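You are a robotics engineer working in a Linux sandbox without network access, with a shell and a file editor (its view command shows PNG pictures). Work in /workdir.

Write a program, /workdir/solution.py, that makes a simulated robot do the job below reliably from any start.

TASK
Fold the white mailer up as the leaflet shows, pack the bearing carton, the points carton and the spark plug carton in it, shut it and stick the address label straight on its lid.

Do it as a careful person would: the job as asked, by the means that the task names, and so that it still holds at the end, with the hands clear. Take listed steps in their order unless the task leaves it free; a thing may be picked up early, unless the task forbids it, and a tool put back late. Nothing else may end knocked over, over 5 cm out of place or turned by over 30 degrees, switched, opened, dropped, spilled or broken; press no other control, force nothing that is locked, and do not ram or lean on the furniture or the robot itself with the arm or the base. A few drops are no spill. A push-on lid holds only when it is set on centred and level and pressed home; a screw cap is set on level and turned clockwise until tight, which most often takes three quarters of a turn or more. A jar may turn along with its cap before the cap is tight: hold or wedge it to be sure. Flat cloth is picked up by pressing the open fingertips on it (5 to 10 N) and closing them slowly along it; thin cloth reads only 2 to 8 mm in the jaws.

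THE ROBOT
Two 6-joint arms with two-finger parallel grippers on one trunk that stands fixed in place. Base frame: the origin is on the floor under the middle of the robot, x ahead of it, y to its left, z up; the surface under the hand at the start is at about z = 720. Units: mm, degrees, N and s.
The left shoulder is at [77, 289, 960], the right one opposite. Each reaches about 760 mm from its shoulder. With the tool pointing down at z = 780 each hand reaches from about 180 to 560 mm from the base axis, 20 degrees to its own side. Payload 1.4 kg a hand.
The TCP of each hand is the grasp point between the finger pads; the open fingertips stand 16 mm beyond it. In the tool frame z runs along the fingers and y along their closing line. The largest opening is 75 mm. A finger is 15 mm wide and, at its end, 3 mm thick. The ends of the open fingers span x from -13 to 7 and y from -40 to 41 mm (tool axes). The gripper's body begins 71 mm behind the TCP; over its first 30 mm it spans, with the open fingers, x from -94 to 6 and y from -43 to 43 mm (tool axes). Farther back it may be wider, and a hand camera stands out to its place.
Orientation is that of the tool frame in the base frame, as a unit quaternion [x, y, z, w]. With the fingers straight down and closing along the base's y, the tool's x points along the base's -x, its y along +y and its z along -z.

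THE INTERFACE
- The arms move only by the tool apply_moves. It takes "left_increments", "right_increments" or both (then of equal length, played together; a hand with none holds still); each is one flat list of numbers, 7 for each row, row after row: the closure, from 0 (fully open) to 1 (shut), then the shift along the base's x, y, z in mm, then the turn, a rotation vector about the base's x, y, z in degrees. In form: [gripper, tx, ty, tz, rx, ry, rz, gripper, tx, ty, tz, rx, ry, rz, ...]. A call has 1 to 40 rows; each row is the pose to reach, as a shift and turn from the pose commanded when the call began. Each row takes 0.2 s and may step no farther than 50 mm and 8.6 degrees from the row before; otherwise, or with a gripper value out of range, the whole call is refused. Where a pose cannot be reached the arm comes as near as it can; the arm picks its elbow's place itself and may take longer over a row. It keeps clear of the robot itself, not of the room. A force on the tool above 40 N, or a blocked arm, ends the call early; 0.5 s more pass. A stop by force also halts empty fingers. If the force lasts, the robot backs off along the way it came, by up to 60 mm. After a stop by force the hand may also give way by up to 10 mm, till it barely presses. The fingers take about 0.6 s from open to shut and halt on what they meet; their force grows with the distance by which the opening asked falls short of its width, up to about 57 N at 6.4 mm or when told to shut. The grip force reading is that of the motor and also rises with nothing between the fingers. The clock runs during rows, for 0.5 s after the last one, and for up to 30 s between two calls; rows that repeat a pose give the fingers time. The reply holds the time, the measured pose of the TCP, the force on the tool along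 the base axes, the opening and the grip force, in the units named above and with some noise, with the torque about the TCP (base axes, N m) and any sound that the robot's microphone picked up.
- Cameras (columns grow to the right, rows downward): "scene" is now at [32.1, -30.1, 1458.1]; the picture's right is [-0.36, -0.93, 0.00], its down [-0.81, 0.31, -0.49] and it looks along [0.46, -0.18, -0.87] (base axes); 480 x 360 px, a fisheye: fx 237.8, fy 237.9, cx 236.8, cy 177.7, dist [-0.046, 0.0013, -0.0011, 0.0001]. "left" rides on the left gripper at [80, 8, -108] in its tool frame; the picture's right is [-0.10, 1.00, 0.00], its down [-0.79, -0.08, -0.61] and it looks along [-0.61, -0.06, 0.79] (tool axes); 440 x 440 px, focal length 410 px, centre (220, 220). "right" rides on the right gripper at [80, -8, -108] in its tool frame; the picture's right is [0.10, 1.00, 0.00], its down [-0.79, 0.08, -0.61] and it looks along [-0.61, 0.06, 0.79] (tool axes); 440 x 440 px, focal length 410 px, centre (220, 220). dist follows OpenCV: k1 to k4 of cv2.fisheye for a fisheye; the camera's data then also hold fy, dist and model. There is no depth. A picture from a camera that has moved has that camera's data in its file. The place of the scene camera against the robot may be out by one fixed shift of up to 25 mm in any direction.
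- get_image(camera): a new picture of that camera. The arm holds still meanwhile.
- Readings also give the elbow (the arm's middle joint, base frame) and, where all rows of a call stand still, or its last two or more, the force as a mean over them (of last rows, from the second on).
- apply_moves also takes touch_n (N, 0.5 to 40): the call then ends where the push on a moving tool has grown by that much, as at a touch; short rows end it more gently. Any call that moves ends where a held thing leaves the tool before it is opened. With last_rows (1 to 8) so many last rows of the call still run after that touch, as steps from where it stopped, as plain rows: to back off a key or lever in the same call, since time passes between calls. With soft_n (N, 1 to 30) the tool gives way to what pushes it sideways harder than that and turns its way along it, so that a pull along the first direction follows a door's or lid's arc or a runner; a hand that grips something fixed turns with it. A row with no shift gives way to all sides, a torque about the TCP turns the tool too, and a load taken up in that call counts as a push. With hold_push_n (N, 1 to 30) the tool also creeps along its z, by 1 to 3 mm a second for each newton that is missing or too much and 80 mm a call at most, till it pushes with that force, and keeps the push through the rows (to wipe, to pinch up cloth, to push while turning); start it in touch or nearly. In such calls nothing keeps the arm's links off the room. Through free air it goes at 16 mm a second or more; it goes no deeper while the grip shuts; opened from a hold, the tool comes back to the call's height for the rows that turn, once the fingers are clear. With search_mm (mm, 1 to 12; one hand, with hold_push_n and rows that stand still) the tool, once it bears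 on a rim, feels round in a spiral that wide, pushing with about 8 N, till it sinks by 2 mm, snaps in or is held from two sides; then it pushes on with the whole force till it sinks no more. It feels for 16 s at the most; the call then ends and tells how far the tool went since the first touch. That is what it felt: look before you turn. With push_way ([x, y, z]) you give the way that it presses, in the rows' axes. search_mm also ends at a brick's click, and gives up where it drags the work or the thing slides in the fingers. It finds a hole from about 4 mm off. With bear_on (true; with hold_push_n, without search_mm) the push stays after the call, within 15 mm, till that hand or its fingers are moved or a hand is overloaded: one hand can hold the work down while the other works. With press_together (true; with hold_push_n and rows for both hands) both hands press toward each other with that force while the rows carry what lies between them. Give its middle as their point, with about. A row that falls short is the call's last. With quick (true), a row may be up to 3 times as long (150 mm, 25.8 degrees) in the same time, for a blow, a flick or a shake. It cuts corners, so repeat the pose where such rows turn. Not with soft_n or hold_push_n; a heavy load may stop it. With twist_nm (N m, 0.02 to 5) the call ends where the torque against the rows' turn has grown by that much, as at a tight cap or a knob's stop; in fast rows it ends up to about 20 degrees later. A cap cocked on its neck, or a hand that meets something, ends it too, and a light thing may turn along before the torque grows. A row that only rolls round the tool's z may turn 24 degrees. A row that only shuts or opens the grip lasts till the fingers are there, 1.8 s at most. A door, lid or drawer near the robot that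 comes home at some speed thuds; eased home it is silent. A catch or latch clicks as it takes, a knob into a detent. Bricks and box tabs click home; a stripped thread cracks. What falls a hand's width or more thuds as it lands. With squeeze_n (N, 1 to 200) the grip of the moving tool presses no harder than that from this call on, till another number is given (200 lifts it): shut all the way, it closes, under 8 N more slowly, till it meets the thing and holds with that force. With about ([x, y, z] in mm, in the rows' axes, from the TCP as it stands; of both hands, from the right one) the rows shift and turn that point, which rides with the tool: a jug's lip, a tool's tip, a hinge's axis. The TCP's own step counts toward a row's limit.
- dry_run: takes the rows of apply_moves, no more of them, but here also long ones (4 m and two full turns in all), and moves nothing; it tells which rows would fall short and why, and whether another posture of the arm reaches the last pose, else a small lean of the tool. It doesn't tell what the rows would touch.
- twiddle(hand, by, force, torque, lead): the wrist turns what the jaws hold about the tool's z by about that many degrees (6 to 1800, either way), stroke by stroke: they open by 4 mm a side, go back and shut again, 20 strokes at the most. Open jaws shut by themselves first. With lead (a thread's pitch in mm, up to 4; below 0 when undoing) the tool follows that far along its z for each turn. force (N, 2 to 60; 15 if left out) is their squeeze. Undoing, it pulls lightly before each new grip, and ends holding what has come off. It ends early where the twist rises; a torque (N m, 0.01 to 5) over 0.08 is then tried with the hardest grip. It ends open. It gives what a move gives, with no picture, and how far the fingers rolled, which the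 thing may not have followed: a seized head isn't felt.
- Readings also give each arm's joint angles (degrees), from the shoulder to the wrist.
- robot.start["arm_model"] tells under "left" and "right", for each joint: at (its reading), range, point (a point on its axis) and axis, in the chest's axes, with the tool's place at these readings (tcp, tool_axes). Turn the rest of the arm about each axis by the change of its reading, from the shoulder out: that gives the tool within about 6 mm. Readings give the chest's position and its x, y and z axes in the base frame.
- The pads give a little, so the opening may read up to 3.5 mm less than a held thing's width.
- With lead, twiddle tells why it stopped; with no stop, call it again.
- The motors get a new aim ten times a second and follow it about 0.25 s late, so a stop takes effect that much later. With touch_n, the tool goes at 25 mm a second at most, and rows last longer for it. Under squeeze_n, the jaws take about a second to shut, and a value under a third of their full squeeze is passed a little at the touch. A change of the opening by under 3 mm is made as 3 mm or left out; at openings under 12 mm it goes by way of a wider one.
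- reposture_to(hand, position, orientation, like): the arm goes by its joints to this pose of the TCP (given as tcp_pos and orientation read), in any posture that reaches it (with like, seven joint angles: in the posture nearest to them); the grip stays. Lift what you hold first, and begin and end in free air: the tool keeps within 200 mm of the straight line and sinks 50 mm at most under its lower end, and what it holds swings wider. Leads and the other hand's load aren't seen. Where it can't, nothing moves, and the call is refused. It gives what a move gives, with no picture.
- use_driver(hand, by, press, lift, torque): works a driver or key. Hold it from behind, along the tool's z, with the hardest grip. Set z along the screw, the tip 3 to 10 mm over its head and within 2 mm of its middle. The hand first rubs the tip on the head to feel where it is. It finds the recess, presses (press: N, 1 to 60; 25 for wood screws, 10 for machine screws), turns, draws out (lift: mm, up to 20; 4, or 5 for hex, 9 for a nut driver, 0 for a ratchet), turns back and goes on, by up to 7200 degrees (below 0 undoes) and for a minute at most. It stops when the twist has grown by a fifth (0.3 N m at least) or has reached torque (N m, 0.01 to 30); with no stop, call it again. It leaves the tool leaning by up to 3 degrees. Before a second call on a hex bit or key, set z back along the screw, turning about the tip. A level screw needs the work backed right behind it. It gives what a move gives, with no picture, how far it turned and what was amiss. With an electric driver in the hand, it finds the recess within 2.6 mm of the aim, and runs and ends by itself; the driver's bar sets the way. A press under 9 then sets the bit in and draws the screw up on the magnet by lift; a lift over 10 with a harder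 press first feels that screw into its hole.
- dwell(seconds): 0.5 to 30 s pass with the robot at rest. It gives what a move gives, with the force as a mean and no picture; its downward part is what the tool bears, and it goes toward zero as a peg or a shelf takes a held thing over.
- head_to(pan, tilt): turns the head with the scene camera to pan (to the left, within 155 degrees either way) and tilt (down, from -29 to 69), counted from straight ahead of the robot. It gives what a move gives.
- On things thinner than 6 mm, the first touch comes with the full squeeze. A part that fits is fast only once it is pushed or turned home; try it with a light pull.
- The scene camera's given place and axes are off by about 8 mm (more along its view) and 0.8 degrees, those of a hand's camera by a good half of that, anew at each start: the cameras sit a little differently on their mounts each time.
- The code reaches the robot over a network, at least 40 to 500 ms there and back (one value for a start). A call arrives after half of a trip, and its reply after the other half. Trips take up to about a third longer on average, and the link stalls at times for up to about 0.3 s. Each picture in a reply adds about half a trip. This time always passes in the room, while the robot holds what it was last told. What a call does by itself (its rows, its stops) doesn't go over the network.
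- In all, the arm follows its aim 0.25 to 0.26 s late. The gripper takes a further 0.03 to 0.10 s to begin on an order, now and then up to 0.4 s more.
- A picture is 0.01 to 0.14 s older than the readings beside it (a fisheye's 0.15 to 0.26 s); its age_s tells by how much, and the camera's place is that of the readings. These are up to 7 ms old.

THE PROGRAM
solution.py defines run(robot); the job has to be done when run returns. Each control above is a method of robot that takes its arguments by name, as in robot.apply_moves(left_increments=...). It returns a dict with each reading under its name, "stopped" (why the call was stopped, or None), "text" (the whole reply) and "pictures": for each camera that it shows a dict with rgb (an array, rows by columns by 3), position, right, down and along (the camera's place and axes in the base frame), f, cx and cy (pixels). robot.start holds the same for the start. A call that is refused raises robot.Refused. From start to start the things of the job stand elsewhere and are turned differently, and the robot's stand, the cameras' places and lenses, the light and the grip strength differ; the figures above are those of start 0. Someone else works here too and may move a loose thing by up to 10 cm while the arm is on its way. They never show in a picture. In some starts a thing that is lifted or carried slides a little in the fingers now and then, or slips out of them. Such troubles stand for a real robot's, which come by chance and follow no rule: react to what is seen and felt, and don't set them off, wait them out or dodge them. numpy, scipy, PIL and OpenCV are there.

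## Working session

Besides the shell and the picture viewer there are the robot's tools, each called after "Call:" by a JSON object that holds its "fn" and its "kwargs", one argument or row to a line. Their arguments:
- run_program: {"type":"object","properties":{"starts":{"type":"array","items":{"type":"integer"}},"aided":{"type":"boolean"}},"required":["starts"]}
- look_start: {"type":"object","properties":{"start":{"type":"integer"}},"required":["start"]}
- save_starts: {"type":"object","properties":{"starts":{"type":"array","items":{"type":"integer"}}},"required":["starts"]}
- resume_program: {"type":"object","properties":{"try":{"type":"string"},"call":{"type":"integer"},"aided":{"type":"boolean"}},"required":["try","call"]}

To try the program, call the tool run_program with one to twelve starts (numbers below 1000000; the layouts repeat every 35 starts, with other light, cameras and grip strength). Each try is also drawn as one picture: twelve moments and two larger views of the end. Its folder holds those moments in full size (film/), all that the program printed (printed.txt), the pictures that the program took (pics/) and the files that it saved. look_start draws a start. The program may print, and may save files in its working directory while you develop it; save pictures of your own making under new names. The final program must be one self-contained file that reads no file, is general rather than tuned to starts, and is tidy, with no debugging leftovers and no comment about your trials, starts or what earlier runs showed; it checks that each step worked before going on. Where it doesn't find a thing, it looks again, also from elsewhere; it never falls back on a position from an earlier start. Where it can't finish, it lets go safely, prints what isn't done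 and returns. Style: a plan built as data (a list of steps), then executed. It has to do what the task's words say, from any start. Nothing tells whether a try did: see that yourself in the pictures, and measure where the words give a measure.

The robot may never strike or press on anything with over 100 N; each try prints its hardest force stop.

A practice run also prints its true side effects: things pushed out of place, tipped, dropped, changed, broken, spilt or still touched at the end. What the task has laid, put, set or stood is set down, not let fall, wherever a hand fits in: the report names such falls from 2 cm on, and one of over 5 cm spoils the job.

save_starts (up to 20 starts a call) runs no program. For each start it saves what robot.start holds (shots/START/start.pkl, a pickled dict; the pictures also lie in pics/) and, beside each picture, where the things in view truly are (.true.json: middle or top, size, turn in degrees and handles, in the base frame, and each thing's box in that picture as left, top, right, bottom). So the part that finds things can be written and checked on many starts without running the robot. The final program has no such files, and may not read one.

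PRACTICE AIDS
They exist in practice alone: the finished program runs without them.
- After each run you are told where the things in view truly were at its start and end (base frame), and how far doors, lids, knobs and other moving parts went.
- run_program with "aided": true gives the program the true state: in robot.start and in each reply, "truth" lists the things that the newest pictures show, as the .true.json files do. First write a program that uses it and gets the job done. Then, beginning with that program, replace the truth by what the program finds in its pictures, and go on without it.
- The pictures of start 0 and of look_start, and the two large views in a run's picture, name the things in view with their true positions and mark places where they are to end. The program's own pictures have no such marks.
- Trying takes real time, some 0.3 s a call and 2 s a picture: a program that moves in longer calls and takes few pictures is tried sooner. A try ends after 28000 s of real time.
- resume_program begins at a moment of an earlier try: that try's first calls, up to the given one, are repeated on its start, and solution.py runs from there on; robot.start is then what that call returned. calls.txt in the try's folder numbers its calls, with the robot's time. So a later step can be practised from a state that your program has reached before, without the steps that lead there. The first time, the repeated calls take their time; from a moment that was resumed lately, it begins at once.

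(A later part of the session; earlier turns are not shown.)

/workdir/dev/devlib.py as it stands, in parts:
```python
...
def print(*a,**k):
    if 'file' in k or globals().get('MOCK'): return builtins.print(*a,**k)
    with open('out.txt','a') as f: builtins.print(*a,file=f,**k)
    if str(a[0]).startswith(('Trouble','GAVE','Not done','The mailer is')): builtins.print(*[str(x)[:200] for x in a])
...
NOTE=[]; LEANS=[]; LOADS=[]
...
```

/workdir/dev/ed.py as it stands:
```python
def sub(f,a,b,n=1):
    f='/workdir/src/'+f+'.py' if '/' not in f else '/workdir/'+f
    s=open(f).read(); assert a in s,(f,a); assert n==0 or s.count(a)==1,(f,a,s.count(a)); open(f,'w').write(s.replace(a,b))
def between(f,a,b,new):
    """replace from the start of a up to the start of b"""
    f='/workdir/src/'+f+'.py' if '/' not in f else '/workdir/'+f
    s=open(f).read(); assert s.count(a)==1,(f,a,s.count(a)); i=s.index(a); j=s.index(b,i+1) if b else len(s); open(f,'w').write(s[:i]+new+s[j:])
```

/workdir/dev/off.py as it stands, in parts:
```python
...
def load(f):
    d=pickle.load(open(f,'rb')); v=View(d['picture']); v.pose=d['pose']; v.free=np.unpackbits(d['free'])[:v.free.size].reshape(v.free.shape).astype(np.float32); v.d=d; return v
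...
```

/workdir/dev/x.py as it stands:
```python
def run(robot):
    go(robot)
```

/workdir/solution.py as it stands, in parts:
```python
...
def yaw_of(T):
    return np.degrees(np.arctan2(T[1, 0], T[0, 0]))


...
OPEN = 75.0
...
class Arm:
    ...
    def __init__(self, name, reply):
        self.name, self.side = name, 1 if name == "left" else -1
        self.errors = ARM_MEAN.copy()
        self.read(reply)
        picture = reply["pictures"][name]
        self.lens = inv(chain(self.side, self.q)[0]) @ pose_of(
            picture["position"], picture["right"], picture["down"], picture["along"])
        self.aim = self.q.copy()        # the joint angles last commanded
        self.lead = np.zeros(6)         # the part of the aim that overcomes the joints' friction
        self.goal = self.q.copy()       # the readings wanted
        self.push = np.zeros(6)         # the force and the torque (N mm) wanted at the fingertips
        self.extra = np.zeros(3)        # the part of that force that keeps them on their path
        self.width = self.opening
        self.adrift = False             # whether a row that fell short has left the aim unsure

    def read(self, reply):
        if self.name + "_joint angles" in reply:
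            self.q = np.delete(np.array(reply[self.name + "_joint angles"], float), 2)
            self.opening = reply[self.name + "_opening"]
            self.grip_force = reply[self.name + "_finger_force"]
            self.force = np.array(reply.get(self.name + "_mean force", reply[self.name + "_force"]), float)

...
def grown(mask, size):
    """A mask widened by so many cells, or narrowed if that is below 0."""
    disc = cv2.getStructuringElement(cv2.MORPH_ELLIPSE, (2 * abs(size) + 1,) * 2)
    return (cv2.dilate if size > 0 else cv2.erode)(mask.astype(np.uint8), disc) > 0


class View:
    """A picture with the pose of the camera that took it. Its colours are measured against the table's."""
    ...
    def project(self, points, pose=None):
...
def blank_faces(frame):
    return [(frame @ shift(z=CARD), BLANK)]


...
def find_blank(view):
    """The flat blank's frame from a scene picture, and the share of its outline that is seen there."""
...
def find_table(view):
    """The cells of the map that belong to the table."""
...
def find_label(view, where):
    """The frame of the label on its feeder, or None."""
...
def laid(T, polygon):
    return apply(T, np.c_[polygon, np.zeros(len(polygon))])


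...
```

```bash
cd /workdir && cat src/e_job.py src/e_place.py
```

```text
# ---------------------------------------------------------------- the robot at the table

HEAD = dict(pan=0.0, tilt=58.0)
CREASES = {      # how far each kind may have sprung since it was last seen, and the angles that it may stand at
    "front": (4, 0, 100), "back": (4, 0, 100), "lid": (5, -60, 100), "tuck": (6, 0, 140), "ear": (10, -60, 100),
    "wing": (8, -30, 140), "inner": (6, 0, 110), "outer": (2, 0, 100), "top": (3, 0, 100)}


def face_points(faces, step=12.0):
    """Points on the edges of faces, and on the lines from there to their middles."""
    rims = [apply(T, np.vstack([edge_points(polygon, min(step, np.ptp(polygon, axis=0).max() - 1))[0],
                                np.c_[polygon, np.zeros(len(polygon))]])) for T, polygon in faces]
    return np.vstack([np.linspace(rim, rim.mean(0), 3, endpoint=False).reshape(-1, 3) for rim in rims])


def footprint(polygons):
    """The cells of the map that some outlines cover."""
    mask = np.zeros(GRID.shape[:2], np.uint8)
    for polygon in polygons:
        cv2.fillPoly(mask, [np.round(cell(polygon) * 8).astype(np.int32)], 1, shift=3)
    return mask > 0


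def laid(T, polygon):
    return apply(T, np.c_[polygon, np.zeros(len(polygon))])


def distance_to(cells):
    """A function that gives how far points lie from some cells of the map."""
    distances = PITCH * np.minimum(cv2.distanceTransform((~cells).astype(np.uint8), cv2.DIST_L2, 5), 200)
    return lambda points: sample(distances, cell(points))


class Job:
    """The robot, and what it knows of the things on the table."""

    def __init__(self, robot):
        self.rig = Rig(robot)
        self.left, self.right = self.arms = self.rig.arms
        self.survey = Survey(self.arms)
        self.masks = {}             # where each hand's open fingers leave its camera's view free
        self.frame = None           # the mailer's
        self.angles = {}            # of its creases that have been bent
        self.cartons = list_cartons()       # those that are still on the table
        self.label = None           # its frame on the feeder
        self.table = self.tall = self.clutter = np.zeros(GRID.shape[:2], bool)
        self.scene = None, None     # the count of calls when the newest scene picture was taken, and that picture
        self.setbacks = 0           # how often the present step has failed
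        self.backdrop = 1.0         # where the scene camera has the bare table behind the mailer

    def other(self, arm):
        return self.right if arm is self.left else self.left

    # Looking

    def look(self, arm=None):
        """A picture from an arm's camera or from the scene camera, with its corrected pose."""
        name = arm.name if arm else "scene"
        if not arm and self.scene[0] == self.rig.calls:
            return copy(self.scene[1])
        self.rig.wait()
        view = View(self.rig.call("get_image", camera=name)["pictures"][name])
        if arm:
            view.given, view.pose = arm.q, arm.camera(arm.q, arm.errors)
            view.free = self.masks.get(arm, view.free)
        else:
            view.given, view.pose = view.pose, view.pose @ nudge(self.survey.scene_error)
        for seen in self.arms:
            if seen is not arm:
                view.hide(*seen.body(seen.q, seen.opening))
        #@ log_view(self,view,name)
        if not arm:
            self.scene = self.rig.calls, view
        return copy(view)

    def locate(self, *unsure):
        """Finds the mailer anew, and the angles of its creases; those named may stand at any angle."""
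        for attempt in range(2):
            view = self.look()
            view.free = view.free * self.backdrop
            frame, angles, share = self.fit(view, self.frame, unsure)
            if share < 0.92:
                frame, angles, share = self.fit(view, frame, unsure, angles)
            if share < 0.85:
                other = seek(view, [(np.clip(2 * view.card, 0, 1), lambda T: mailer_faces(T, self.angles))],
                             self.frame, 126, range(-35, 36, 5), 6.0)
                frame, angles, share = max((frame, angles, share), self.fit(view, other, unsure), key=lambda fit: fit[2])
            #@ log_locate(self,frame,angles,share,unsure)
            if share > 0.55:
                self.frame, self.angles = frame, angles
                return
            self.park()
        raise Failed("the mailer isn't seen as it should be")

    def fit(self, view, frame, unsure, angles=None):
        angles = dict(angles or self.angles)
        for _ in range(2 if unsure else 1):
            for name in unsure:
                angles[name] = best_angle(view, frame, angles, name, np.arange(*CREASES[name.split()[-1]][1:], 8.0))
                angles[name] = best_angle(view, frame, angles, name, angles[name] + np.arange(-6, 7, 2.0))
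            frame, angles, share = fit_mailer(view, frame, angles, {name: CREASES[name.split()[-1]][0] for name in angles})
        return frame, angles, share

    def confirm(self):
        """With a hand on its way to the mailer: checks that it still lies there."""
        before = self.frame
        self.locate()
        if max(np.divide(gap(before, self.frame), (15, 6))) > 1:
            raise Moved("the mailer has been moved")

    def find(self, finder, what):
        """Looks for a thing with the scene camera, then with the hands' cameras from round the table."""
        where = grown(self.table, -4)
        frame = finder(self.look(), where)
        if frame is None:
            self.park()
            frame = finder(self.look(), where)
        for arm in self.arms:
            for x, y, azimuth in ((330, 430, 60), (470, 400, 20), (420, 220, 0)):
                if frame is None:
                    self.swing_to(arm, Way(shift(x, y * arm.side, TABLE + 280) @ heading(azimuth * arm.side, 95, 180), OPEN))
                    frame = finder(self.look(arm), where)
            if frame is None:
                self.park(arm)
        if frame is None:
            raise Failed("the %s isn't found" % what)
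        return frame

    def map_table(self):
        """Finds the table and all that stands on it."""
        self.park()
        view = self.look()
        self.table = find_table(view)
        self.label = self.find(find_label, "label")
        for carton in self.cartons:
            carton.frame = self.find(carton.find, carton.name)
        loose = grown(view.cover(blank_faces(self.frame) + [f for c in self.cartons for f in c.faces(c.frame)]), 4)
        feeder = view.cover(feeder_faces(self.label) + label_faces(self.label))
        other = grown((view.foreign > 0.6) & ~loose & (view.free > 0), -1)
        self.tall = grown(grown(view.plan(other & ~grown(feeder, 4)) > 0.5, -2) & grown(self.table, -8), 3)
        self.clutter = self.tall | footprint(laid(*face) for face in feeder_faces(self.label) + label_faces(self.label))
        top = view.cover([(shift(z=TABLE), cv2.convexHull(np.float32(GRID[self.table][:, :2]))[:, 0])])
        self.backdrop = 1.0 - grown(other | (feeder > 0) | (top == 0), 2)
        #@ log_map(self,view)

    # Moving through free air

    def obstacles(self, but=None):
        faces = mailer_faces(self.frame, self.angles)[::2] if self.frame is not None else []
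        if self.label is not None:
            faces += feeder_faces(self.label) + label_faces(self.label)
        for carton in self.cartons:
            faces += carton.faces(carton.frame) if carton is not but and carton.frame is not None else []
        rim = GRID[self.tall & ~grown(self.tall, -1)][::3]
        return cKDTree(np.vstack([rim + (0.15 * z, 0, TABLE + z) for z in range(10, 300, 30)] + ([face_points(faces)] if faces else [[UP]])))

    def clearance(self, arm, q, width, obstacles, load=0.0):
        """How far an arm, with a load of that radius in its fingers, keeps from the things, the table and the other arm."""
        middles, radii = arm.body(q, width)
        other = self.other(arm)
        others, sizes = other.body(other.goal, other.width)
        tip = arm.tip_at(q)[:3, 3]
        return min((obstacles.query(middles)[0] - radii).min(), (middles[:, 2] - radii).min() - TABLE,
                   (np.linalg.norm(middles[:, None] - others, axis=2) - radii[:, None] - sizes).min(),
                   obstacles.query(tip)[0] - load)

    def swing_to(self, arm, way, carrying=None):
        """Takes a hand by its joints to a pose, over whatever stands between."""
        way, obstacles = as_way(way), self.obstacles(carrying)
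        width = max(arm.width, way.width or 0)
        load = max(carrying.size) / 2 if carrying else 0
        clear = lambda q: self.clearance(arm, q, width, obstacles, load)
        end = arm.solve(way.tip)
        needed, routes = min(14, clear(arm.goal) - 2, clear(end) - 2), []
        for rise in (0, 25, 50, 90, 140, 200):
            level = min(arm.wanted[2, 3], way.tip[2, 3]) + rise
            try:
                route = [arm.solve(shift(z=max(level - T[2, 3], rise / 2)) @ T) for T in (arm.wanted, way.tip) if rise] + [end]
            except Failed:
                continue
            routes.append((min(clear(q) for a, b in zip([arm.goal] + route, route)
                               for q in np.linspace(a, b, 3 + int(np.abs(b - a).max() / 6))), route))
            if routes[-1][0] >= needed:
                break
        least, route = max(routes, key=lambda found: found[0])
        #@ if least<needed: print('   tight swing',arm.name,round(least),round(needed),way.tip[:3,3].round())
        self.rig.move({arm: [Way(joints=q) for q in route[:-1]] + [Way(width=way.width, joints=end)]}, 120 if carrying else 200)
        if arm.adrift and not carrying and clear(end) > 30:
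            self.rig.anchor(arm)

    def park(self, *arms):
        for arm in arms or sorted(self.arms, key=lambda arm: -arm.wanted[2, 3]):
            rest = tool((230, 500 * arm.side, 930), -UP, rotate(rz(45 * arm.side), (-1, 0, 0)))
            if gap(arm.wanted, rest)[0] > 5:
                self.swing_to(arm, rest)

    # Paths at the mailer are given in its frame and as for the left hand; the right hand mirrors them.

    def placed(self, paths):
        return {arm: [as_way(way).placed(self.frame, arm.side) for way in ways] for arm, ways in paths.items()}

    def handiest(self, arm, choices, ways_for):
        """The first of some choices whose ways a hand reaches with room to spare, or else the one with the most room."""
        return max(choices, key=lambda choice: min(8, arm.room(*(way.tip for way in self.placed({arm: ways_for(choice)})[arm]))))

    def move(self, arm, *ways, **options):
        self.rig.move(self.placed({arm: ways}), **options)

    def follow(self, arm, *ways, **options):
        self.rig.follow(self.placed({arm: ways}), **options)

    def swing(self, arm, way, carrying=None):
        self.swing_to(arm, self.placed({arm: [way]})[arm][0], carrying)

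    def draw_back(self, arm, distance, **options):
        self.rig.move({arm: [SLACK, arm.wanted @ shift(z=-distance)]}, **options)

    def stand_off(self, *arms):
        """Takes hands to where they wait beside the mailer without hiding it."""
        for arm in arms:
            self.swing_to(arm, shift(330, np.clip(self.frame[1, 3], -40, 120) + 370 * arm.side, TABLE + 190)
                          @ heading(15 * arm.side, 80, 180))

    def let_go(self):
        """Brings both hands clear, whatever they were doing."""
        for arm in self.arms:
            arm.goal, arm.push, arm.extra = arm.q.copy(), np.zeros(6), np.zeros(3)
            self.rig.move({arm: [SLACK]})
        for arm in sorted(self.arms, key=lambda arm: -arm.wanted[2, 3]):
            for act in (lambda: self.rig.grip(arm, min(arm.opening + 16, OPEN)), lambda: self.draw_back(arm, 70, speed=50),
                        lambda: self.park(arm)):
                try:
                    act()
                except Failed:
                    arm.goal = arm.q.copy()

    # Calibration

    def survey_poses(self, arm, count):
        """Varied poses, well over the table, from which a hand's camera sees the blank."""
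        random, poses, obstacles = np.random.default_rng(len(self.survey.sightings)), [], self.obstacles()
        while len(poses) < count:
            T = rz(random.uniform(-80, 20) * arm.side) @ ry(180 - random.uniform(-20, 45)) @ rx(random.uniform(-25, 25))
            T = T @ rz(random.uniform(-100, 100))
            camera = T @ inv(TIP) @ arm.lens
            target = apply(self.frame, [random.uniform(-130, 130), random.uniform(-60, 170), 0])
            T[:3, 3] = target - rotate(camera, [0, -0.2, 1]) * random.uniform(230, 340) - camera[:3, 3]
            q, room = arm.exact(T)
            if room > 12 and camera[2, 2] < -0.55 and T[2, 3] > TABLE + 115 and T[0, 3] > 230:
                if self.clearance(arm, q, OPEN, obstacles) > 45:
                    poses.append(q)
        route = [arm.goal]
        while poses:
            route.append(poses.pop(int(np.argmin([np.abs(q - route[-1]).max() for q in poses]))))
        return route[1:]

    def sight_blank(self):
        """Finds the flat blank with the scene camera."""
        self.park()
        view = self.look()
        frame, share = find_blank(view)
        if share < 0.45:
            raise Failed("the flat mailer isn't found")
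        return frame, view

    def calibrate(self, count):
        """Learns the errors of the arms and cameras from pictures of the blank where it lies now."""
        survey = self.survey
        self.frame, scene = self.sight_blank()
        survey.places.append([*self.frame[:2, 3], yaw_of(self.frame)])
        survey.add(None, scene, scene.given, *match_blank(scene, self.frame, 3)[:2])
        for arm in self.arms:
            views = []
            for q in self.survey_poses(arm, count):
                self.swing_to(arm, Way(arm.tip_at(q), OPEN))
                views.append(self.look(arm))
            if gap(self.sight_blank()[0], on_table(*survey.places[-1]))[0] > 8:
                raise Moved("the mailer has been moved")
            if arm not in self.masks:
                tips, hand = find_tips(views)
                survey.tips[arm], self.masks[arm] = (views[0], tips), 1.0 - grown(hand, 3).astype(np.float32)
            used = 0
            for view in views:
                view.free, view.pose = self.masks[arm], arm.camera(view.given, arm.errors)
                frame, information, share = match_blank(view, on_table(*survey.places[-1]), 45 if used < 3 else 15)
                if share > 0.7:
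                    survey.add(arm, view, view.given, frame, information)
                    sizes = survey.solve()
                    used += 1
            #@ print('   cal',arm.name,used,sizes.round(1))
            if used < count / 2:
                raise Failed("the %s hand's camera doesn't see the blank well" % arm.name)
        self.frame = on_table(*survey.places[-1])


# ---------------------------------------------------------------- making room

def box(left, right, front, back):
    return [(left, front), (right, front), (right, back), (left, back)]


class Station:
    """Where the mailer lies for a stage of the work: as near to a handy place as may be, with room for all that it
    and the low parts of the hands sweep. The farther left it lies, the more it is turned."""

    def __init__(self, x, y, most_y, turn, card, hands):
        self.x, self.y, self.most_y, self.turn, self.card = x, y, most_y, turn, card
        self.rim = np.vstack([edge_points(polygon, 8)[0] for polygon in card + hands])

    def yaw(self, y):
        return -90 + self.turn * (y - self.y)

    def cost(self, frame, room):
        x, y = frame[:2, 3]
        lack = max(0, 15 - room(apply(frame, self.rim)).min())
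        return np.square([(x - self.x) / 12, (y - self.y) / 50, wrap(yaw_of(frame) - self.yaw(y)) / 4, lack / 2]).sum()

    def place(self, job):
        room = distance_to(job.clutter)
        return min((on_table(x, y, self.yaw(y) + skew) for x, y, skew in product(
            range(self.x, self.x - 55, -6), range(self.y - 60, self.most_y + 1, 10), (-4, 0, 4))), key=lambda T: self.cost(T, room))

    def suits(self, job):
        """Whether the mailer lies well enough where it is."""
        room, best = distance_to(job.clutter), self.place(job)
        return self.cost(job.frame, room) < self.cost(best, room) + 2 or max(np.divide(gap(best, job.frame), (9, 3))) < 1


FLAT = Station(416, 20, 180, 0.12, [BLANK, box(-250, 250, -160, 70)], [box(0, 271, -135, 65)])
LEFT_SIDE = Station(415, 10, 180, 0.08, [box(-275, 233, -125, 125)], [])
RIGHT_SIDE = Station(395, 10, 240, 0.03, [box(-110, 275, -125, 125)], [box(0, 303, -171, 186), box(0, 360, -156, 96)])
SHUTTING = Station(440, 0, 120, 0.0, [box(-150, 150, -100, 100)], [box(0, 195, -100, 130)])
STATIONS = (FLAT, LEFT_SIDE, RIGHT_SIDE, SHUTTING)
PIVOT = shift(0, 60)            # the middle of the flat blank


def drag_route(job, target):
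    """Poses of the flat blank, a stroke apart, that take it to target past the things that can't be moved."""
    room = distance_to(job.clutter | (GRID[..., 0] < 120))
    rim = edge_points(BLANK, 12)[0]
    frame_at = lambda p: on_table(*p) @ inv(PIVOT)
    clear = lambda p: room(apply(frame_at(p), rim)).min()
    start, end = (np.r_[(T @ PIVOT)[:2, 3], yaw_of(T)] for T in (job.frame, target))
    needed, turn, routes = min(20, clear(start) - 3, clear(end) - 3), wrap(end[2] - start[2]), []
    for yaw in start[2] + np.array([turn, turn - 360 * np.sign(turn)]):
        routes.append([start, np.r_[end[:2], yaw]])
        routes += [[start, np.r_[x, y, start[2]], np.r_[x, y, yaw], np.r_[end[:2], yaw]]
                   for x in range(400, 501, 20) for y in range(0, 261, 20)]
    strokes = lambda a, b: max(np.linalg.norm((b - a)[:2]) / 110, abs(b - a)[2] / 45)
    for route in sorted(routes, key=lambda route: sum(map(strokes, route, route[1:])) + 0.01 * len(route)):
        legs = [(a, b) for a, b in zip(route, route[1:]) if strokes(a, b) > 0.12 or b is route[-1]]
        if all(clear(p) >= needed for a, b in legs for p in np.linspace(a, b, 2 + int(8 * strokes(a, b)))):
            return [frame_at(p) for a, b in legs for p in np.linspace(a, b, 2 + int(strokes(a, b)))[1:]]
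    raise Failed("there is no room to turn the mailer")


def between_frames(A, B, count):
    """Frames of the mailer, evenly from A to B."""
    return [blend(A @ PIVOT, B @ PIVOT, s) @ inv(PIVOT) for s in np.linspace(0, 1, count)]


def drag(job, target):
    """One stroke: both hands press on the flat blank and slide it to target."""
    frames = between_frames(job.frame, target, 3 + int(max(np.divide(gap(job.frame @ PIVOT, target @ PIVOT), (20, 8)))))
    middle, on_top = frames[len(frames) // 2], distance_to(~job.table)
    points = np.array([(x, y, CARD) for x in range(-140, 141, 10) for y in range(-100, 221, 10)
                       if cv2.pointPolygonTest(np.float32(BLANK), (x, y), True) > 13])
    points = points[np.minimum(on_top(apply(job.frame, points)), on_top(apply(target, points))) > 25]
    paths = {}
    for arm in job.arms:
        x, y, _ = (middle @ PIVOT)[:3, 3]
        astray = np.linalg.norm(apply(middle, points) - (np.clip(x, 350, 480), y + 145 * arm.side, TABLE), axis=1)
        cramped = np.maximum(350 - np.min([apply(T, points)[:, 0] for T in frames], 0), 0)
        point = points[(astray + 3 * cramped).argmin()]
        paths[arm] = [shift(*apply(T, point)) @ heading(-5 * arm.side, 72, 180) for T in frames]
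        job.swing_to(arm, Way(shift(z=45) @ paths[arm][0], 0))
    job.rig.move({arm: [shift(z=6) @ path[0]] for arm, path in paths.items()})
    job.rig.settle(*job.arms, within=1.5, tries=2)
    job.rig.move({arm: [path[0], Way(push=-7 * UP)] for arm, path in paths.items()}, 40)
    job.rig.follow({arm: [Way(T, push=3.8 * unit((T - last)[:3, 3] + 1e-6) - 7 * UP, loose=UP) for last, T in zip(path, path[1:])]
                    + [Way(path[-1], push=3 * unit((path[-1] - path[-2])[:3, 3] + 1e-6) - 7 * UP, loose=UP)] * 2
                    for arm, path in paths.items()}, most=3, speed=60)
    #@ [brief(job,'dragged',a,'') for a in job.arms]
    job.rig.move({arm: [Way(push=-6 * UP), SLACK, shift(z=40) @ path[-1]] for arm, path in paths.items()})
    job.frame = target


def shove(job, arm, target):
    """Slides the mailer by its standing front wall."""
    jaws = lambda height=0: shift(-35, -62, 36 + height) @ heading(0, 75, 180)
    job.swing(arm, Way(jaws(80), 40))
    job.confirm()
    job.move(arm, jaws(80), jaws())
    job.rig.settle(arm)
    job.rig.grip(arm, 0, 20)
    job.frame = target
    job.move(arm, jaws(), speed=50)
    job.rig.settle(arm)
    job.rig.grip(arm, 40)
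    job.move(arm, jaws(80))


def bring(job, station):
    """Brings the mailer to a station, after taking the cartons out of its way and out of that of later stages."""
    for _ in range(16):
        job.park()
        job.locate()
        flat, there, place = job.angles.get("front", 0) < 45, station.suits(job), station.place(job)
        route = [job.frame] + ([] if there else drag_route(job, place) if flat else [place])
        swept = [laid(T, polygon) for A, B in zip(route, route[1:] + route[-1:]) for T in between_frames(A, B, 8)
                 for polygon in (station.card if there or not flat else [BLANK])]
        for later in STATIONS[STATIONS.index(station):]:
            swept += [laid(T, polygon) for T in [later.place(job)] for polygon in later.card]
        if clear_cartons(job, footprint(swept)):
            continue
        if there:
            return
        if flat:
            drag(job, route[1])
        else:
            shove(job, job.right if max(T[1, 3] for T in route) < 110 else job.left, place)
    raise Failed("the mailer doesn't get to its place")


# ---------------------------------------------------------------- the cartons

def reach_of(job, arm, grasp, width, obstacles):
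    """How well a hand can come to a grasp: the least of its room to its limits and to the things round it."""
    room = arm.room(grasp, grasp @ shift(z=-70), shift(z=40) @ grasp)
    if room < 3:
        return room
    raised = shift(z=14) @ grasp
    return min(room, *(job.clearance(arm, arm.exact(T)[0], min(width + 24, OPEN), obstacles) for T in (raised, raised @ shift(z=-60))))


def packing_hand(job, carton, frame, obstacles):
    """The hand, and the carton's frame among its like turns, that serve best for packing it; and how well."""
    arm = job.left if frame[1, 3] > 0 else job.right
    grasp, width = carton.packing_grasp
    reach, turn = max((reach_of(job, arm, frame @ rz(turn) @ grasp, width, obstacles), turn) for turn in carton.like_turns())
    return arm, frame @ rz(turn), reach


def pick(job, arm, carton, grasp, width):
    """Takes a carton from the table, after a close look at it."""
    job.swing_to(arm, Way(carton.frame @ grasp @ shift(z=-70), OPEN))
    job.rig.settle(arm, within=1.5, tries=2)
    view = job.look(arm)
    seen = carton.find(view, np.linalg.norm(GRID - carton.frame[:3, 3] * (1, 1, 0), axis=2) < 70)
    if seen is None:
        raise Moved("the %s isn't where it was" % carton.name)
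    seen = fit_place(view, view.foreign, carton.faces, seen, 5.0)[0]
    seen = min((seen @ rz(turn) for turn in carton.like_turns()), key=lambda T: gap(T, carton.frame)[1])
    #@ if not globals().get('MOCK'): print('   close look',carton.name,(seen-carton.frame)[:3,3],round(wrap(yaw_of(seen)-yaw_of(carton.frame)),1),carton.note)
    if max(np.divide(gap(seen, carton.frame), (28, 20))) > 1:
        raise Moved("the %s has been moved" % carton.name)
    job.rig.move({arm: [Way(seen @ grasp @ shift(z=-35), min(width + 24, OPEN))]})
    job.rig.settle(arm)
    job.rig.move({arm: [seen @ grasp]}, 60)
    job.rig.settle(arm, tries=2)
    for squeeze in (11, 14, 17):
        #@ squeeze+=X.get('more',0)
        job.rig.grip(arm, 0, squeeze)
        job.rig.wait(1)
        #@ print('   gripped',squeeze,arm.opening,arm.grip_force)
        if arm.grip_force > 8:
            break
    check_held(arm, carton, width)
    job.rig.move({arm: [shift(z=22) @ seen @ grasp]}, 60)


def check_held(arm, carton, width):
    if not width - 6 < arm.opening < width + 3:
        raise Failed("the %s isn't in the fingers" % carton.name)


def set_down(job, arm, carton, frame, grasp, width):
    job.rig.move({arm: [shift(z=7) @ frame @ grasp]}, 60)
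    job.rig.settle(arm)
    check_held(arm, carton, width)
    job.rig.move({arm: [shift(z=-2.5) @ frame @ grasp]}, 30)
    job.rig.grip(arm, width + 7)
    carton.frame = frame


def move_aside(job, carton, swept):
    """Sets a carton down clear of the swept cells, and turned as the packing grasp needs."""
    obstacles = job.obstacles(carton)
    others = footprint(laid(c.frame, rectangle(*c.size[:2])) for c in job.cartons if c is not carton)
    rim = edge_points(rectangle(*carton.size[:2]), 10)[0]
    limits = [(distance_to(cells), least) for cells, least in ((swept, 40), (job.clutter, 45), (others, 45), (~job.table, 22))]
    here = carton.frame[:3, 3]
    side = 1 if here[1] > 0 else -1
    spots = [(x, y, yaw) for x in range(260, 661, 20) for y in range(-600, 641, 20) for yaw in range(-40, 41, 20)]
    cost = lambda x, y, yaw: (0.4 * np.hypot(x - here[0], y - here[1]) + np.hypot(x - 420, y - 330 * side)
                              + abs(yaw - np.degrees(np.arctan2(y - 300 * side, x - 60))))
    grasps = []
    for arm, turn, dip, roll, ahead in product(job.arms, range(0, 360, 90), (90, 70, 55, 45), (0, 180), (0, -0.25)):
        grasp, width = carton.grasp(dip, ahead, turn, roll)
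        if width < 65:
            reach = reach_of(job, arm, carton.frame @ grasp, width, obstacles)
            grasps.append((min(reach, 10) + dip / 50 + 8 * ahead - width / 20 + arm.side * side, arm, grasp, width))
    grasps.sort(key=lambda option: -option[0])
    places = (on_table(*spot) for spot in sorted(spots, key=lambda spot: cost(*spot)))
    places = (T for T in places if all(room(apply(T, rim)).min() > least for room, least in limits))
    places = list(islice((T for T in places if packing_hand(job, carton, T, obstacles)[2] > 8), 12))
    for (merit, arm, grasp, width), place, turn in product(grasps[:12], places, carton.like_turns()):
        end = place @ rz(turn)
        if reach_of(job, arm, end @ grasp, width, obstacles) > 5:
            #@ print('   aside',carton.name,here,round(yaw_of(carton.frame)),'->',place[:2,3],round(yaw_of(place)),arm.name,round(merit),width)
            pick(job, arm, carton, grasp, width)
            job.swing_to(arm, shift(z=22) @ end @ grasp, carton)
            set_down(job, arm, carton, end, grasp, width)
            job.rig.move({arm: [Way(width=min(width + 24, OPEN)), shift(z=50) @ end @ grasp]})
            return
    raise Failed("there is no free place for the " + carton.name)


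def clear_cartons(job, swept):
    """Moves one carton that lies in or at the swept cells, if there is one; tells whether it did."""
    room = distance_to(swept)
    for carton in job.cartons:
        carton.frame = job.find(carton.find, carton.name)
    for carton in job.cartons:
        if room(laid(carton.frame, rectangle(*carton.size[:2]))).min() < 14:
            move_aside(job, carton, swept)
            return True
    return False


def inside(job):
    """The cells of the map over the mailer's floor."""
    return footprint([laid(job.frame, box(-85, 85, -55, 55))])


def is_packed(job, carton):
    packed = carton.coloured(job.look(), inside(job))[0] > 0.12
    if packed:
        job.cartons.remove(carton)
    return packed


def pack(job, carton):
    carton.frame = job.find(carton.find, carton.name)
    arm, frame, reach = packing_hand(job, carton, carton.frame, job.obstacles(carton))
    if reach < 4:
        move_aside(job, carton, footprint(laid(job.frame, polygon) for polygon in SHUTTING.card))
        arm, frame, reach = packing_hand(job, carton, carton.frame, job.obstacles(carton))
    grasp, width = carton.packing_grasp
    carton.frame = frame
    pick(job, arm, carton, grasp, width)
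    over = lambda x, y, z: job.frame @ shift(x, y, z) @ rz(90) @ grasp
    (x, y), beside = carton.slot, -175 * arm.side
    job.swing_to(arm, over(beside, -35, 25), carton)
    job.locate()
    check_held(arm, carton, width)
    job.rig.move({arm: [over(beside, -35, 76), over(x, min(y, 0), 76), over(x, y, 70)]}, 100)
    job.rig.settle(arm, within=1.5, tries=2)
    set_down(job, arm, carton, job.frame @ shift(x, y, CARD) @ rz(90), grasp, width)
    #@ brief(job,'set',arm,arm.name)
    job.rig.move({arm: [over(x, y, 66), over(x, min(y, 0), 76), over(beside, -35, 90)]}, 100)
    job.stand_off(arm)
```

```bash
cd /workdir && cat src/k_plan.py dev/devlib.py dev/o.sh dev/build.sh; ls runs/097_start7 runs/097_start22
```

```text
# ---------------------------------------------------------------- the plan

class Step:
    """One step of the job: what to do, and how to tell that it worked.

    bends gives, for each crease that the step moves, its usual angle afterwards, and the least and most allowed.
    """

    def __init__(self, title, action, *arguments, bends=None, check=None, at=None, tries=3):
        self.title, self.action, self.arguments = title, action, arguments
        self.bends, self.check, self.at, self.tries = bends or {}, check, at, tries

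    def do(self, job):
        if self.at:
            bring(job, self.at)
        self.action(job, *self.arguments)
        job.angles.update({name: usual for name, (usual, *_) in self.bends.items()})
        if self.at or self.bends:
            job.locate(*self.bends)
        for name, (_, *limits) in self.bends.items():
            if limits and not limits[0] <= job.angles[name] <= limits[1]:
                raise Failed("the %s stands at %.0f degrees" % (name, job.angles[name]))
        if self.check and not self.check(job, *self.arguments):
            raise Failed("it isn't seen to be done")


def look_round(job):
    job.rig.call("head_to", **HEAD)
    job.frame = job.sight_blank()[0]
    job.map_table()


def learn_errors(job, count):
    job.calibrate(count)
    job.map_table()


def side_steps(arm, station):
    side = arm.name
    return [Step("fold the %s ears in" % side, fold_ears, arm, at=station,
                 bends={side + " front ear": (92, 40, 120), side + " back ear": (92, 40, 120),
                        "front": (90, 74, 110), "back": (90, 74, 110)}),
            Step("roll the %s wall over" % side, fold_side, arm, at=station,
                 bends={side + " outer": (90, 80, 100), side + " top": (80,), side + " inner": (100, 60, 160)})]


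def make_plan(job):
    left, right = job.arms
    return [
        Step("find the things", look_round),
        Step("check the arms and cameras", learn_errors, 9),
        Step("lay the mailer ready", learn_errors, 7, at=FLAT),
        Step("lift the right wall's edge", prise_side, right, at=FLAT),
        Step("lift the left wall's edge", prise_side, left, at=FLAT),
        Step("lift the front wall's edge", prise_front, left, at=FLAT),
        Step("fold the front wall up", fold_front, left,
             bends={"left front ear": (-30,), "right front ear": (-30,), "front": (84, 68, 110)}),
        Step("lift the left wing's edge", prise_wing, left),
        Step("fold the back wall up", fold_back, left,
             bends={"left wing": (5,), "left back ear": (-20,), "right back ear": (-20,), "back": (85, 68, 110), "lid": (0,)}),
        *side_steps(left, LEFT_SIDE),
        *side_steps(right, RIGHT_SIDE),
        *[Step("pack the " + carton.name, pack, carton, at=SHUTTING, check=is_packed, tries=5) for carton in job.cartons],
        Step("fold the left wing in", fold_wing, left, at=SHUTTING, bends={"left wing": (103, 93, 160)}),
        Step("fold the right wing in", fold_wing, right, at=SHUTTING, bends={"right wing": (103, 93, 160)}),
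        Step("fold the tuck in", fold_tuck, right, bends={"lid": (-5,), "tuck": (58, 35, 110)}),
        Step("shut the lid", shut_lid, right, check=lid_is_shut),
        Step("stick the label on", stick_label, right, check=label_is_on)]


def carry_out(job, step):
    for job.setbacks in range(step.tries):
        try:
            step.do(job)
            return True
        except (Failed, job.rig.robot.Refused) as trouble:
            print("Trouble as I tried to %s: %s." % (step.title, trouble))
            #@ if STRICT and not isinstance(trouble,Moved) and 'slipped' not in str(trouble): return False
            job.let_go()
    return False


def run(robot):
    job = Job(robot)
    plan = make_plan(job)
    for number, step in enumerate(plan):
        if not carry_out(job, step):
            print("Not done: " + "; ".join(step.title for step in plan[number:]) + ".")
            return
    job.park()
    print("The mailer is folded, packed, shut and labelled.")
import pickle, os, sys, copyreg, time
REAL={}
import builtins
def print(*a,**k):
    if 'file' in k or globals().get('MOCK'): return builtins.print(*a,**k)
    with open('out.txt','a') as f: builtins.print(*a,file=f,**k)
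    if str(a[0]).startswith(('Trouble','GAVE','Not done','The mailer is')): builtins.print(*[str(x)[:200] for x in a])
np.set_printoptions(precision=1,suppress=True,linewidth=200)
class Spy:
    """dev wrapper: counts calls, keeps the newest truth"""
    def __init__(s,robot,n=0): s.r=robot; s.n=n; s.start=robot.start; s.Refused=robot.Refused; s.truth={t['name']:t for t in robot.start.get('truth',[])}; s.last=robot.start
    def __getattr__(s,k):
        def f(**a):
            t0=time.time(); r=getattr(s.r,k)(**a); s.n+=1; s.last=r; REAL[k]=REAL.get(k,0)+time.time()-t0
            s.truth={t['name']:t for t in r.get('truth',[])}
            for key in r:
                if 'sound' in key or 'hear' in key or 'short' in key or 'reach' in key: print('   [%d] %s: %s'%(s.n,key,r[key]))
            for line in r.get('text','').splitlines():
                if re.search('click|thud|heard|crack',line): print('   [%d] TEXT'%s.n,line[:200])
            if r.get('stopped'): print('   [%d] STOP'%s.n,r['stopped'])
            return r
        return f
def _arm(name,d):
    a=Arm.__new__(Arm); a.__dict__.update(d); return a
class P(pickle.Pickler):
    def persistent_id(s,o):
        if isinstance(o,Spy): return 'spy'
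        if isinstance(o,(type,type(_arm))) and globals().get(o.__name__) is o: return 'cls:'+o.__name__
    def reducer_override(s,o):
        if globals().get(type(o).__name__) is type(o) and not isinstance(o,(type,Spy)): return copyreg._reconstructor,(type(o),object,None),o.__dict__
        return NotImplemented
def save(job,name):
    spy=job.rig.robot; job.assume=None
    with open(f'ck_{name}.pkl','wb') as f: P(f).dump((job,spy.n))
    print('CHECKPOINT',name,'call',spy.n)
def restore(robot,run,name):
    spy=Spy(robot)
    class U(pickle.Unpickler):
        def persistent_load(s,pid): return spy if pid=='spy' else globals()[pid[4:]]
    job,spy.n=U(open(f'/workdir/runs/{run}/ck_{name}.pkl','rb')).load()
    for a in job.arms: a.push=np.r_[a.push,np.zeros(6-len(a.push))]; a.extra=getattr(a,'extra',np.zeros(3)); a.adrift=getattr(a,'adrift',False)
    JOBS[:]=[job]
    return job
JOBS=[]
AB={'left':'L','right':'R','front':'f','back':'b','outer':'out','inner':'in','wall':'W','ear':'E','lid':'lid','wing':'wing','top':'top','tuck':'tuck','flap':''}
def angles(job):
    T=job.rig.robot.truth; s=' '.join(''.join(AB[w] for w in n.split()[2:])+'=%d'%round(t['now']) for n,t in sorted(T.items()) if 'now' in t)
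    m=T.get('white mailer')
    return s+(' | %s yaw %.0f tilt %s'%([int(v) for v in m['centre']],m['yaw'],m['tilt']) if m else '')
def where(job,arm): return '%s %s F%s w%.0f'%(arm.name[0],apply(inv(job.frame),arm.tip[:3,3]),rotate(inv(job.frame),arm.force),arm.opening)
def show(job,label,*cams):
    job.rig.wait()
    for c in cams:
        r=job.rig.call('get_image',camera=c); cv2.imwrite('s_%03d_%s_%s.png'%(job.rig.robot.n,label.replace(' ','_'),c),r['pictures'][c]['rgb'][...,::-1])
    print(f'[{job.rig.robot.n}]',label,*[where(job,a) for a in job.arms if a.tip[2,3]<915 or abs(a.tip[1,3])<400],'|',angles(job))
def brief(job,label,arm,cam,*keys,wait=1):
    if wait: job.rig.wait()
    for c in cam.split():
        r=job.rig.call('get_image',camera=c); cv2.imwrite('s_%03d_%s_%s.png'%(job.rig.robot.n,label.replace(' ','_'),c),r['pictures'][c]['rgb'][...,::-1])
    print(f'[{job.rig.robot.n}]',label,where(job,arm),'g%.0f'%arm.grip_force,*[w for w in angles(job).split() if w.split('=')[0] in keys],angles(job).partition('|')[2].replace(', ',',').replace('yaw ','').replace(' tilt 0','') if keys else '')
_wait=Rig.wait
def _logged(s,seconds=0.5):
    _wait(s,seconds)
    if isinstance(s.robot,Spy):
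        with open('log.txt','a') as f:
            for a in s.arms: print(a.side,*a.aim,*a.q,*a.force,*s.robot.last[a.name+'_wrist_torque'],file=f)
Rig.wait=_logged
import re
def dry(job,arm,tips):
    origin=chain(arm.side,arm.aim)[0]; flat=[]
    for T in tips:
        T=T@inv(TIP); flat+=[1-arm.width/OPEN,*(T[:3,3]-origin[:3,3]),*rotvec(T@inv(origin))]
    return job.rig.robot.dry_run(**{arm.name+'_increments':[float(v) for v in flat]})
def finger(T,toward,width):
    return T@shift(0,-np.sign(T[:3,1]@toward)*(width/2+2),0)
def seen_tip(job,arm):
    v=job.look(arm); f,info,share=match_blank(v,job.frame,6)
    return inv(f)@arm.tip_at(arm.q),share
def now(job,name): return job.rig.robot.truth.get('white mailer '+name,{}).get('now',np.nan)
def quick_carry(job,arm,src,dst,width,z=6):
    rig=job.rig; best=None
    for k in (0,90,180,270):
        for lean in (0,15,30,40):
            G=rz(k)@tool((0,0,z+5*sin(lean)),(sin(lean),0,-cos(lean)),(-1,0,0)); room=min(arm.solve(P@shift(z=h)@G)[1] for P in (src,dst) for h in (0,80))-lean/3
            if best is None or room>best[0]: best=room,G
    G=best[1]; rig.swing({arm:src@shift(z=90)@G}); rig.move({arm:[Way(src@shift(z=30)@G,width=75)]}); rig.settle(arm); rig.move({arm:[src@G]},60)
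    rig.send({arm:[(arm.aim,0)]},squeeze_n=8); rig.move({arm:[src@shift(z=60)@G,dst@shift(z=60)@G,dst@shift(z=10)@G]}); rig.move({arm:[dst@G]},30); rig.send({arm:[(arm.aim,75)]},squeeze_n=200); rig.move({arm:[dst@shift(z=90)@G]})
def true_frame(job):
    t=job.rig.robot.truth.get('white mailer')
    if t and not globals().get('MOCK'): job.frame=on_table(t['centre'][0],t['centre'][1],t['yaw'])
    return job.frame
def ori(az,el,roll): return rz(az)@ry(90+el)@rz(180+roll)
_rmove=Rig.move
def _lmove(s,paths,speed=120.0,**o):
    _rmove(s,paths,speed,**o)
    if isinstance(s.robot,Spy) and not globals().get('MOCK'):
        with open('moves.txt','a') as f:
            B=JOBS[0].frame if JOBS and JOBS[0].frame is not None else np.eye(4)
            print(s.robot.n,*['%s want%s miss%s push%s w%.0f g%.0f dq%s'%(a.name[0],apply(inv(B),a.wanted[:3,3]).round(),rotate(inv(B),(a.tip-a.wanted)[:3,3]).round(),rotate(inv(B),a.push[:3]),a.opening,a.grip_force,(a.aim-a.q).round()) for a in paths],file=f)
Rig.move=_lmove
NOTE=[]; LEANS=[]; LOADS=[]
def log_view(job,view,name):
    if globals().get('MOCK'): return
    spy=job.rig.robot; p=spy.last['pictures'][name]
    pickle.dump(dict(picture=p,pose=view.pose,free=np.packbits(view.free>0),truth=spy.truth,frame=job.frame,angles=job.angles),open('v_%04d_%s.pkl'%(spy.n,name),'wb'))
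def short(n): return ''.join(AB[w] for w in n.split())
def true_angles(job):
    out={}
    for n,t in job.rig.robot.truth.items():
        if 'now' in t: out[' '.join(w for w in n.split()[2:] if w not in('wall','flap') and not(w=='lid' and 'lid ' in n))]=t['now']
    return out
def log_locate(job,frame,angles,share,unsure):
    t=job.rig.robot.truth.get('white mailer'); A=true_angles(job)
    print('[%d] at'%job.rig.robot.n,frame[:2,3].round(),'%.1f'%yaw_of(frame),'share %.2f'%share,'err %s'%np.r_[frame[:2,3]-t['centre'][:2],wrap(yaw_of(frame)-t['yaw'])] if t else '',
          *['%s=%.0f%s'%(short(n),a,'/%.0f'%A[n] if n in A else '') for n,a in angles.items() if n in unsure or abs(a-A.get(n,a))>6])
def log_map(job,view):
    im=np.dstack([view.plan(view.rgb[...,k]) for k in (2,1,0)]).astype(np.uint8); im[job.clutter,2]=255; im[job.table&~grown(job.table,-1)]=(255,0,255)
    for c in job.cartons: cv2.polylines(im,[cell(laid(c.frame,rectangle(*c.size[:2]))).round().astype(np.int32)],True,(0,255,0))
    cv2.imwrite('map_%d.png'%job.rig.robot.n,im.transpose(1,0,2)[::-1,::-1])
    for n,f in [(c.name,c.frame) for c in job.cartons]+[('address label',job.label)]:
        t=job.rig.robot.truth.get(n); print('   ',n,f[:2,3].round(),round(yaw_of(f)),t and np.r_[f[:2,3]-t['centre'][:2],(yaw_of(f)-t['yaw']+45)%90-45])
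STRICT=True
def play(robot,first=0,last=99,source=None):
    """dev driver: steps first..last, a checkpoint after each"""
    job=restore(robot,*source) if source else Job(Spy(robot)); JOBS[:]=[job]; job.assume={}
    cs=job.cartons; job.cartons=job.all=getattr(job,'all',list(cs)); plan=make_plan(job); job.cartons=cs
    for k,step in list(enumerate(plan))[first:last+1]:
        print('==',k,step.title,time.strftime('%H:%M:%S'),{a:round(b) for a,b in REAL.items()},'cpu %.0f'%time.process_time()); REAL.clear(); LEANS.clear(); LOADS.clear(); job.assume=dict(job.angles)
        ok=carry_out(job,step)
        if LEANS: print('   lean',max(LEANS,key=lambda l:l[1]))
        if LOADS: print('   load',max(LOADS,key=lambda l:l[1]))
        if not ok: print('GAVE UP',step.title); show(job,'failed','scene','left','right'); return job
        save(job,'s%d'%k)
    return job

def auto(robot):
    """the checkpoint whose time matches this resumed start"""
    import glob
    t=robot.start['t']; best=None
    if t<0.5: return None,0
    for f in sorted(glob.glob('/workdir/runs/*/out.txt')):
        d=os.path.dirname(f)
        if not os.path.exists(d+'/calls.txt') or not glob.glob(d+'/ck_*'): continue
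        T={int(l.split()[0]):float(l.split()[1]) for l in open(d+'/calls.txt') if l[0].isdigit()}
        for name,n in re.findall(r'CHECKPOINT (\S+) call (\d+)',open(f).read()):
            if int(n) in T and (best is None or abs(T[int(n)]-t)<=best[0]): best=abs(T[int(n)]-t),os.path.basename(d),name
    print('RESUMED',best)
    return best[1:],int(re.search(r'\d+',best[2]).group())+1
def popped(default=None):
    import fcntl
    with open('/workdir/dev/queue.txt','r+') as f:
        fcntl.flock(f,fcntl.LOCK_EX); L=f.read().splitlines(); f.seek(0); f.truncate(); f.write('\n'.join(L[1:]))
    print('PARAMS',L[:1]); return eval(L[0]) if L else default
X={}
def go(robot,last=99,count=None):
    source,first=auto(robot)
    return play(robot,first,last if count is None else first+count-1,source)
#!/bin/bash
# o.sh run start firststep [laststep]
awk -v a=$3 -v b=${4:-99} '/^== /{k=$2} k>=a && k<=b' /workdir/runs/$1_start$2/out.txt | grep -v -E "^CHECK|^   (load|lean|prise lean)" | sed -E 's/ [0-9:]{8} \{.*//; s/np.float[0-9]*//g; s/  +/ /g; s/\[ /[/g; s/\. / /g; s/\.\]/]/g' | cut -c1-${W:-170}
#!/bin/bash
cd /workdir; cat src/*.py dev/devlib.py dev/shape.py $1 | sed -E 's/^( *)#@ /\1/' > solution.py; python3 -m py_compile solution.py
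runs/097_start22:
calls.txt
film
film.png
log.txt
moves.txt
out.txt
pics
printed.txt
s_027_failed_scene.png
s_028_failed_left.png
s_029_failed_right.png
solution.py
v_0005_scene.pkl
v_0008_left.pkl
v_0011_left.pkl
v_0014_left.pkl
v_0018_right.pkl
v_0021_right.pkl
v_0024_right.pkl

runs/097_start7:
calls.txt
film
film.png
log.txt
moves.txt
out.txt
pics
printed.txt
s_007_failed_scene.png
s_008_failed_left.png
s_009_failed_right.png
solution.py
v_0005_scene.pkl
```

```bash
cd /workdir/dev && python3 - <<'E'
from ed import *
sub('b_arm','        self.width = self.opening\n','        self.width = min(self.opening, OPEN)\n')
E
sed -i 's/^def where(job,arm): return .*/def where(job,arm):\n    B=np.eye(4) if job.frame is None else job.frame\n    return "%s %s F%s w%.0f"%(arm.name[0],apply(inv(B),arm.tip[:3,3]),rotate(inv(B),arm.force),arm.opening)/' devlib.py
cd .. && dev/build.sh dev/x.py && cat > /tmp/t.py <<'E'
MOCK=1
exec(open('/workdir/solution.py').read())
d=pickle.load(open('/workdir/runs/097_start7/v_0005_scene.pkl','rb'))
v=View(d['picture']); v.free=np.unpackbits(d['free'])[:v.free.size].reshape(v.free.shape).astype(np.float32)
f,s=find_blank(v); t=d['truth']['white mailer']
print(f[:3,3],yaw_of(f),s,t['centre'],t['yaw'])
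rgb=d['picture']['rgb']
im=cv2.resize(rgb[...,::-1],None,fx=2,fy=2)
cv2.polylines(im,[np.int32(v.project(laid(*blank_faces(f)[0]))*2)],True,(0,0,255))
c=cv2.resize(np.uint8(np.clip(v.card*200+30,0,255)),None,fx=2,fy=2)
out=[np.hstack([im,np.dstack([c]*3)])]
d=pickle.load(open('/workdir/runs/097_start22/v_0005_scene.pkl','rb'))
v=View(d['picture']); v.free=np.unpackbits(d['free'])[:v.free.size].reshape(v.free.shape).astype(np.float32)
where=grown(find_table(v),-4)
print(find_label(v,where),NOTE,d['truth']['address label'])
im=cv2.resize(d['picture']['rgb'][...,::-1],None,fx=2,fy=2)
g=(v.blue-v.red>0.4)
c=np.dstack([g*(v.light>1.5),g*(v.light<1.2),g]).astype(np.uint8)*255
out.append(np.hstack([im,cv2.resize(c,None,fx=2,fy=2)]))
cv2.imwrite('/workdir/v/a.png',cv2.resize(np.vstack(out),None,fx=.7,fy=.7,interpolation=cv2.INTER_AREA))
E
python3 /tmp/t.py
```

```text
[371.7 -39.9 720. ] -75.58217260641926 0.4120603015075377 [351.0, -28.0, 721.0] -76.0
None [np.float32(0.22663838), np.float64(0.4864864864864865)] {'name': 'address label', 'centre': [526.0, -206.0, 795.0], 'size': [60.0, 90.0, 0.0], 'yaw': -95.0, 'tilt': 0, 'foot_top_z': [794.0, 796.0]}
```

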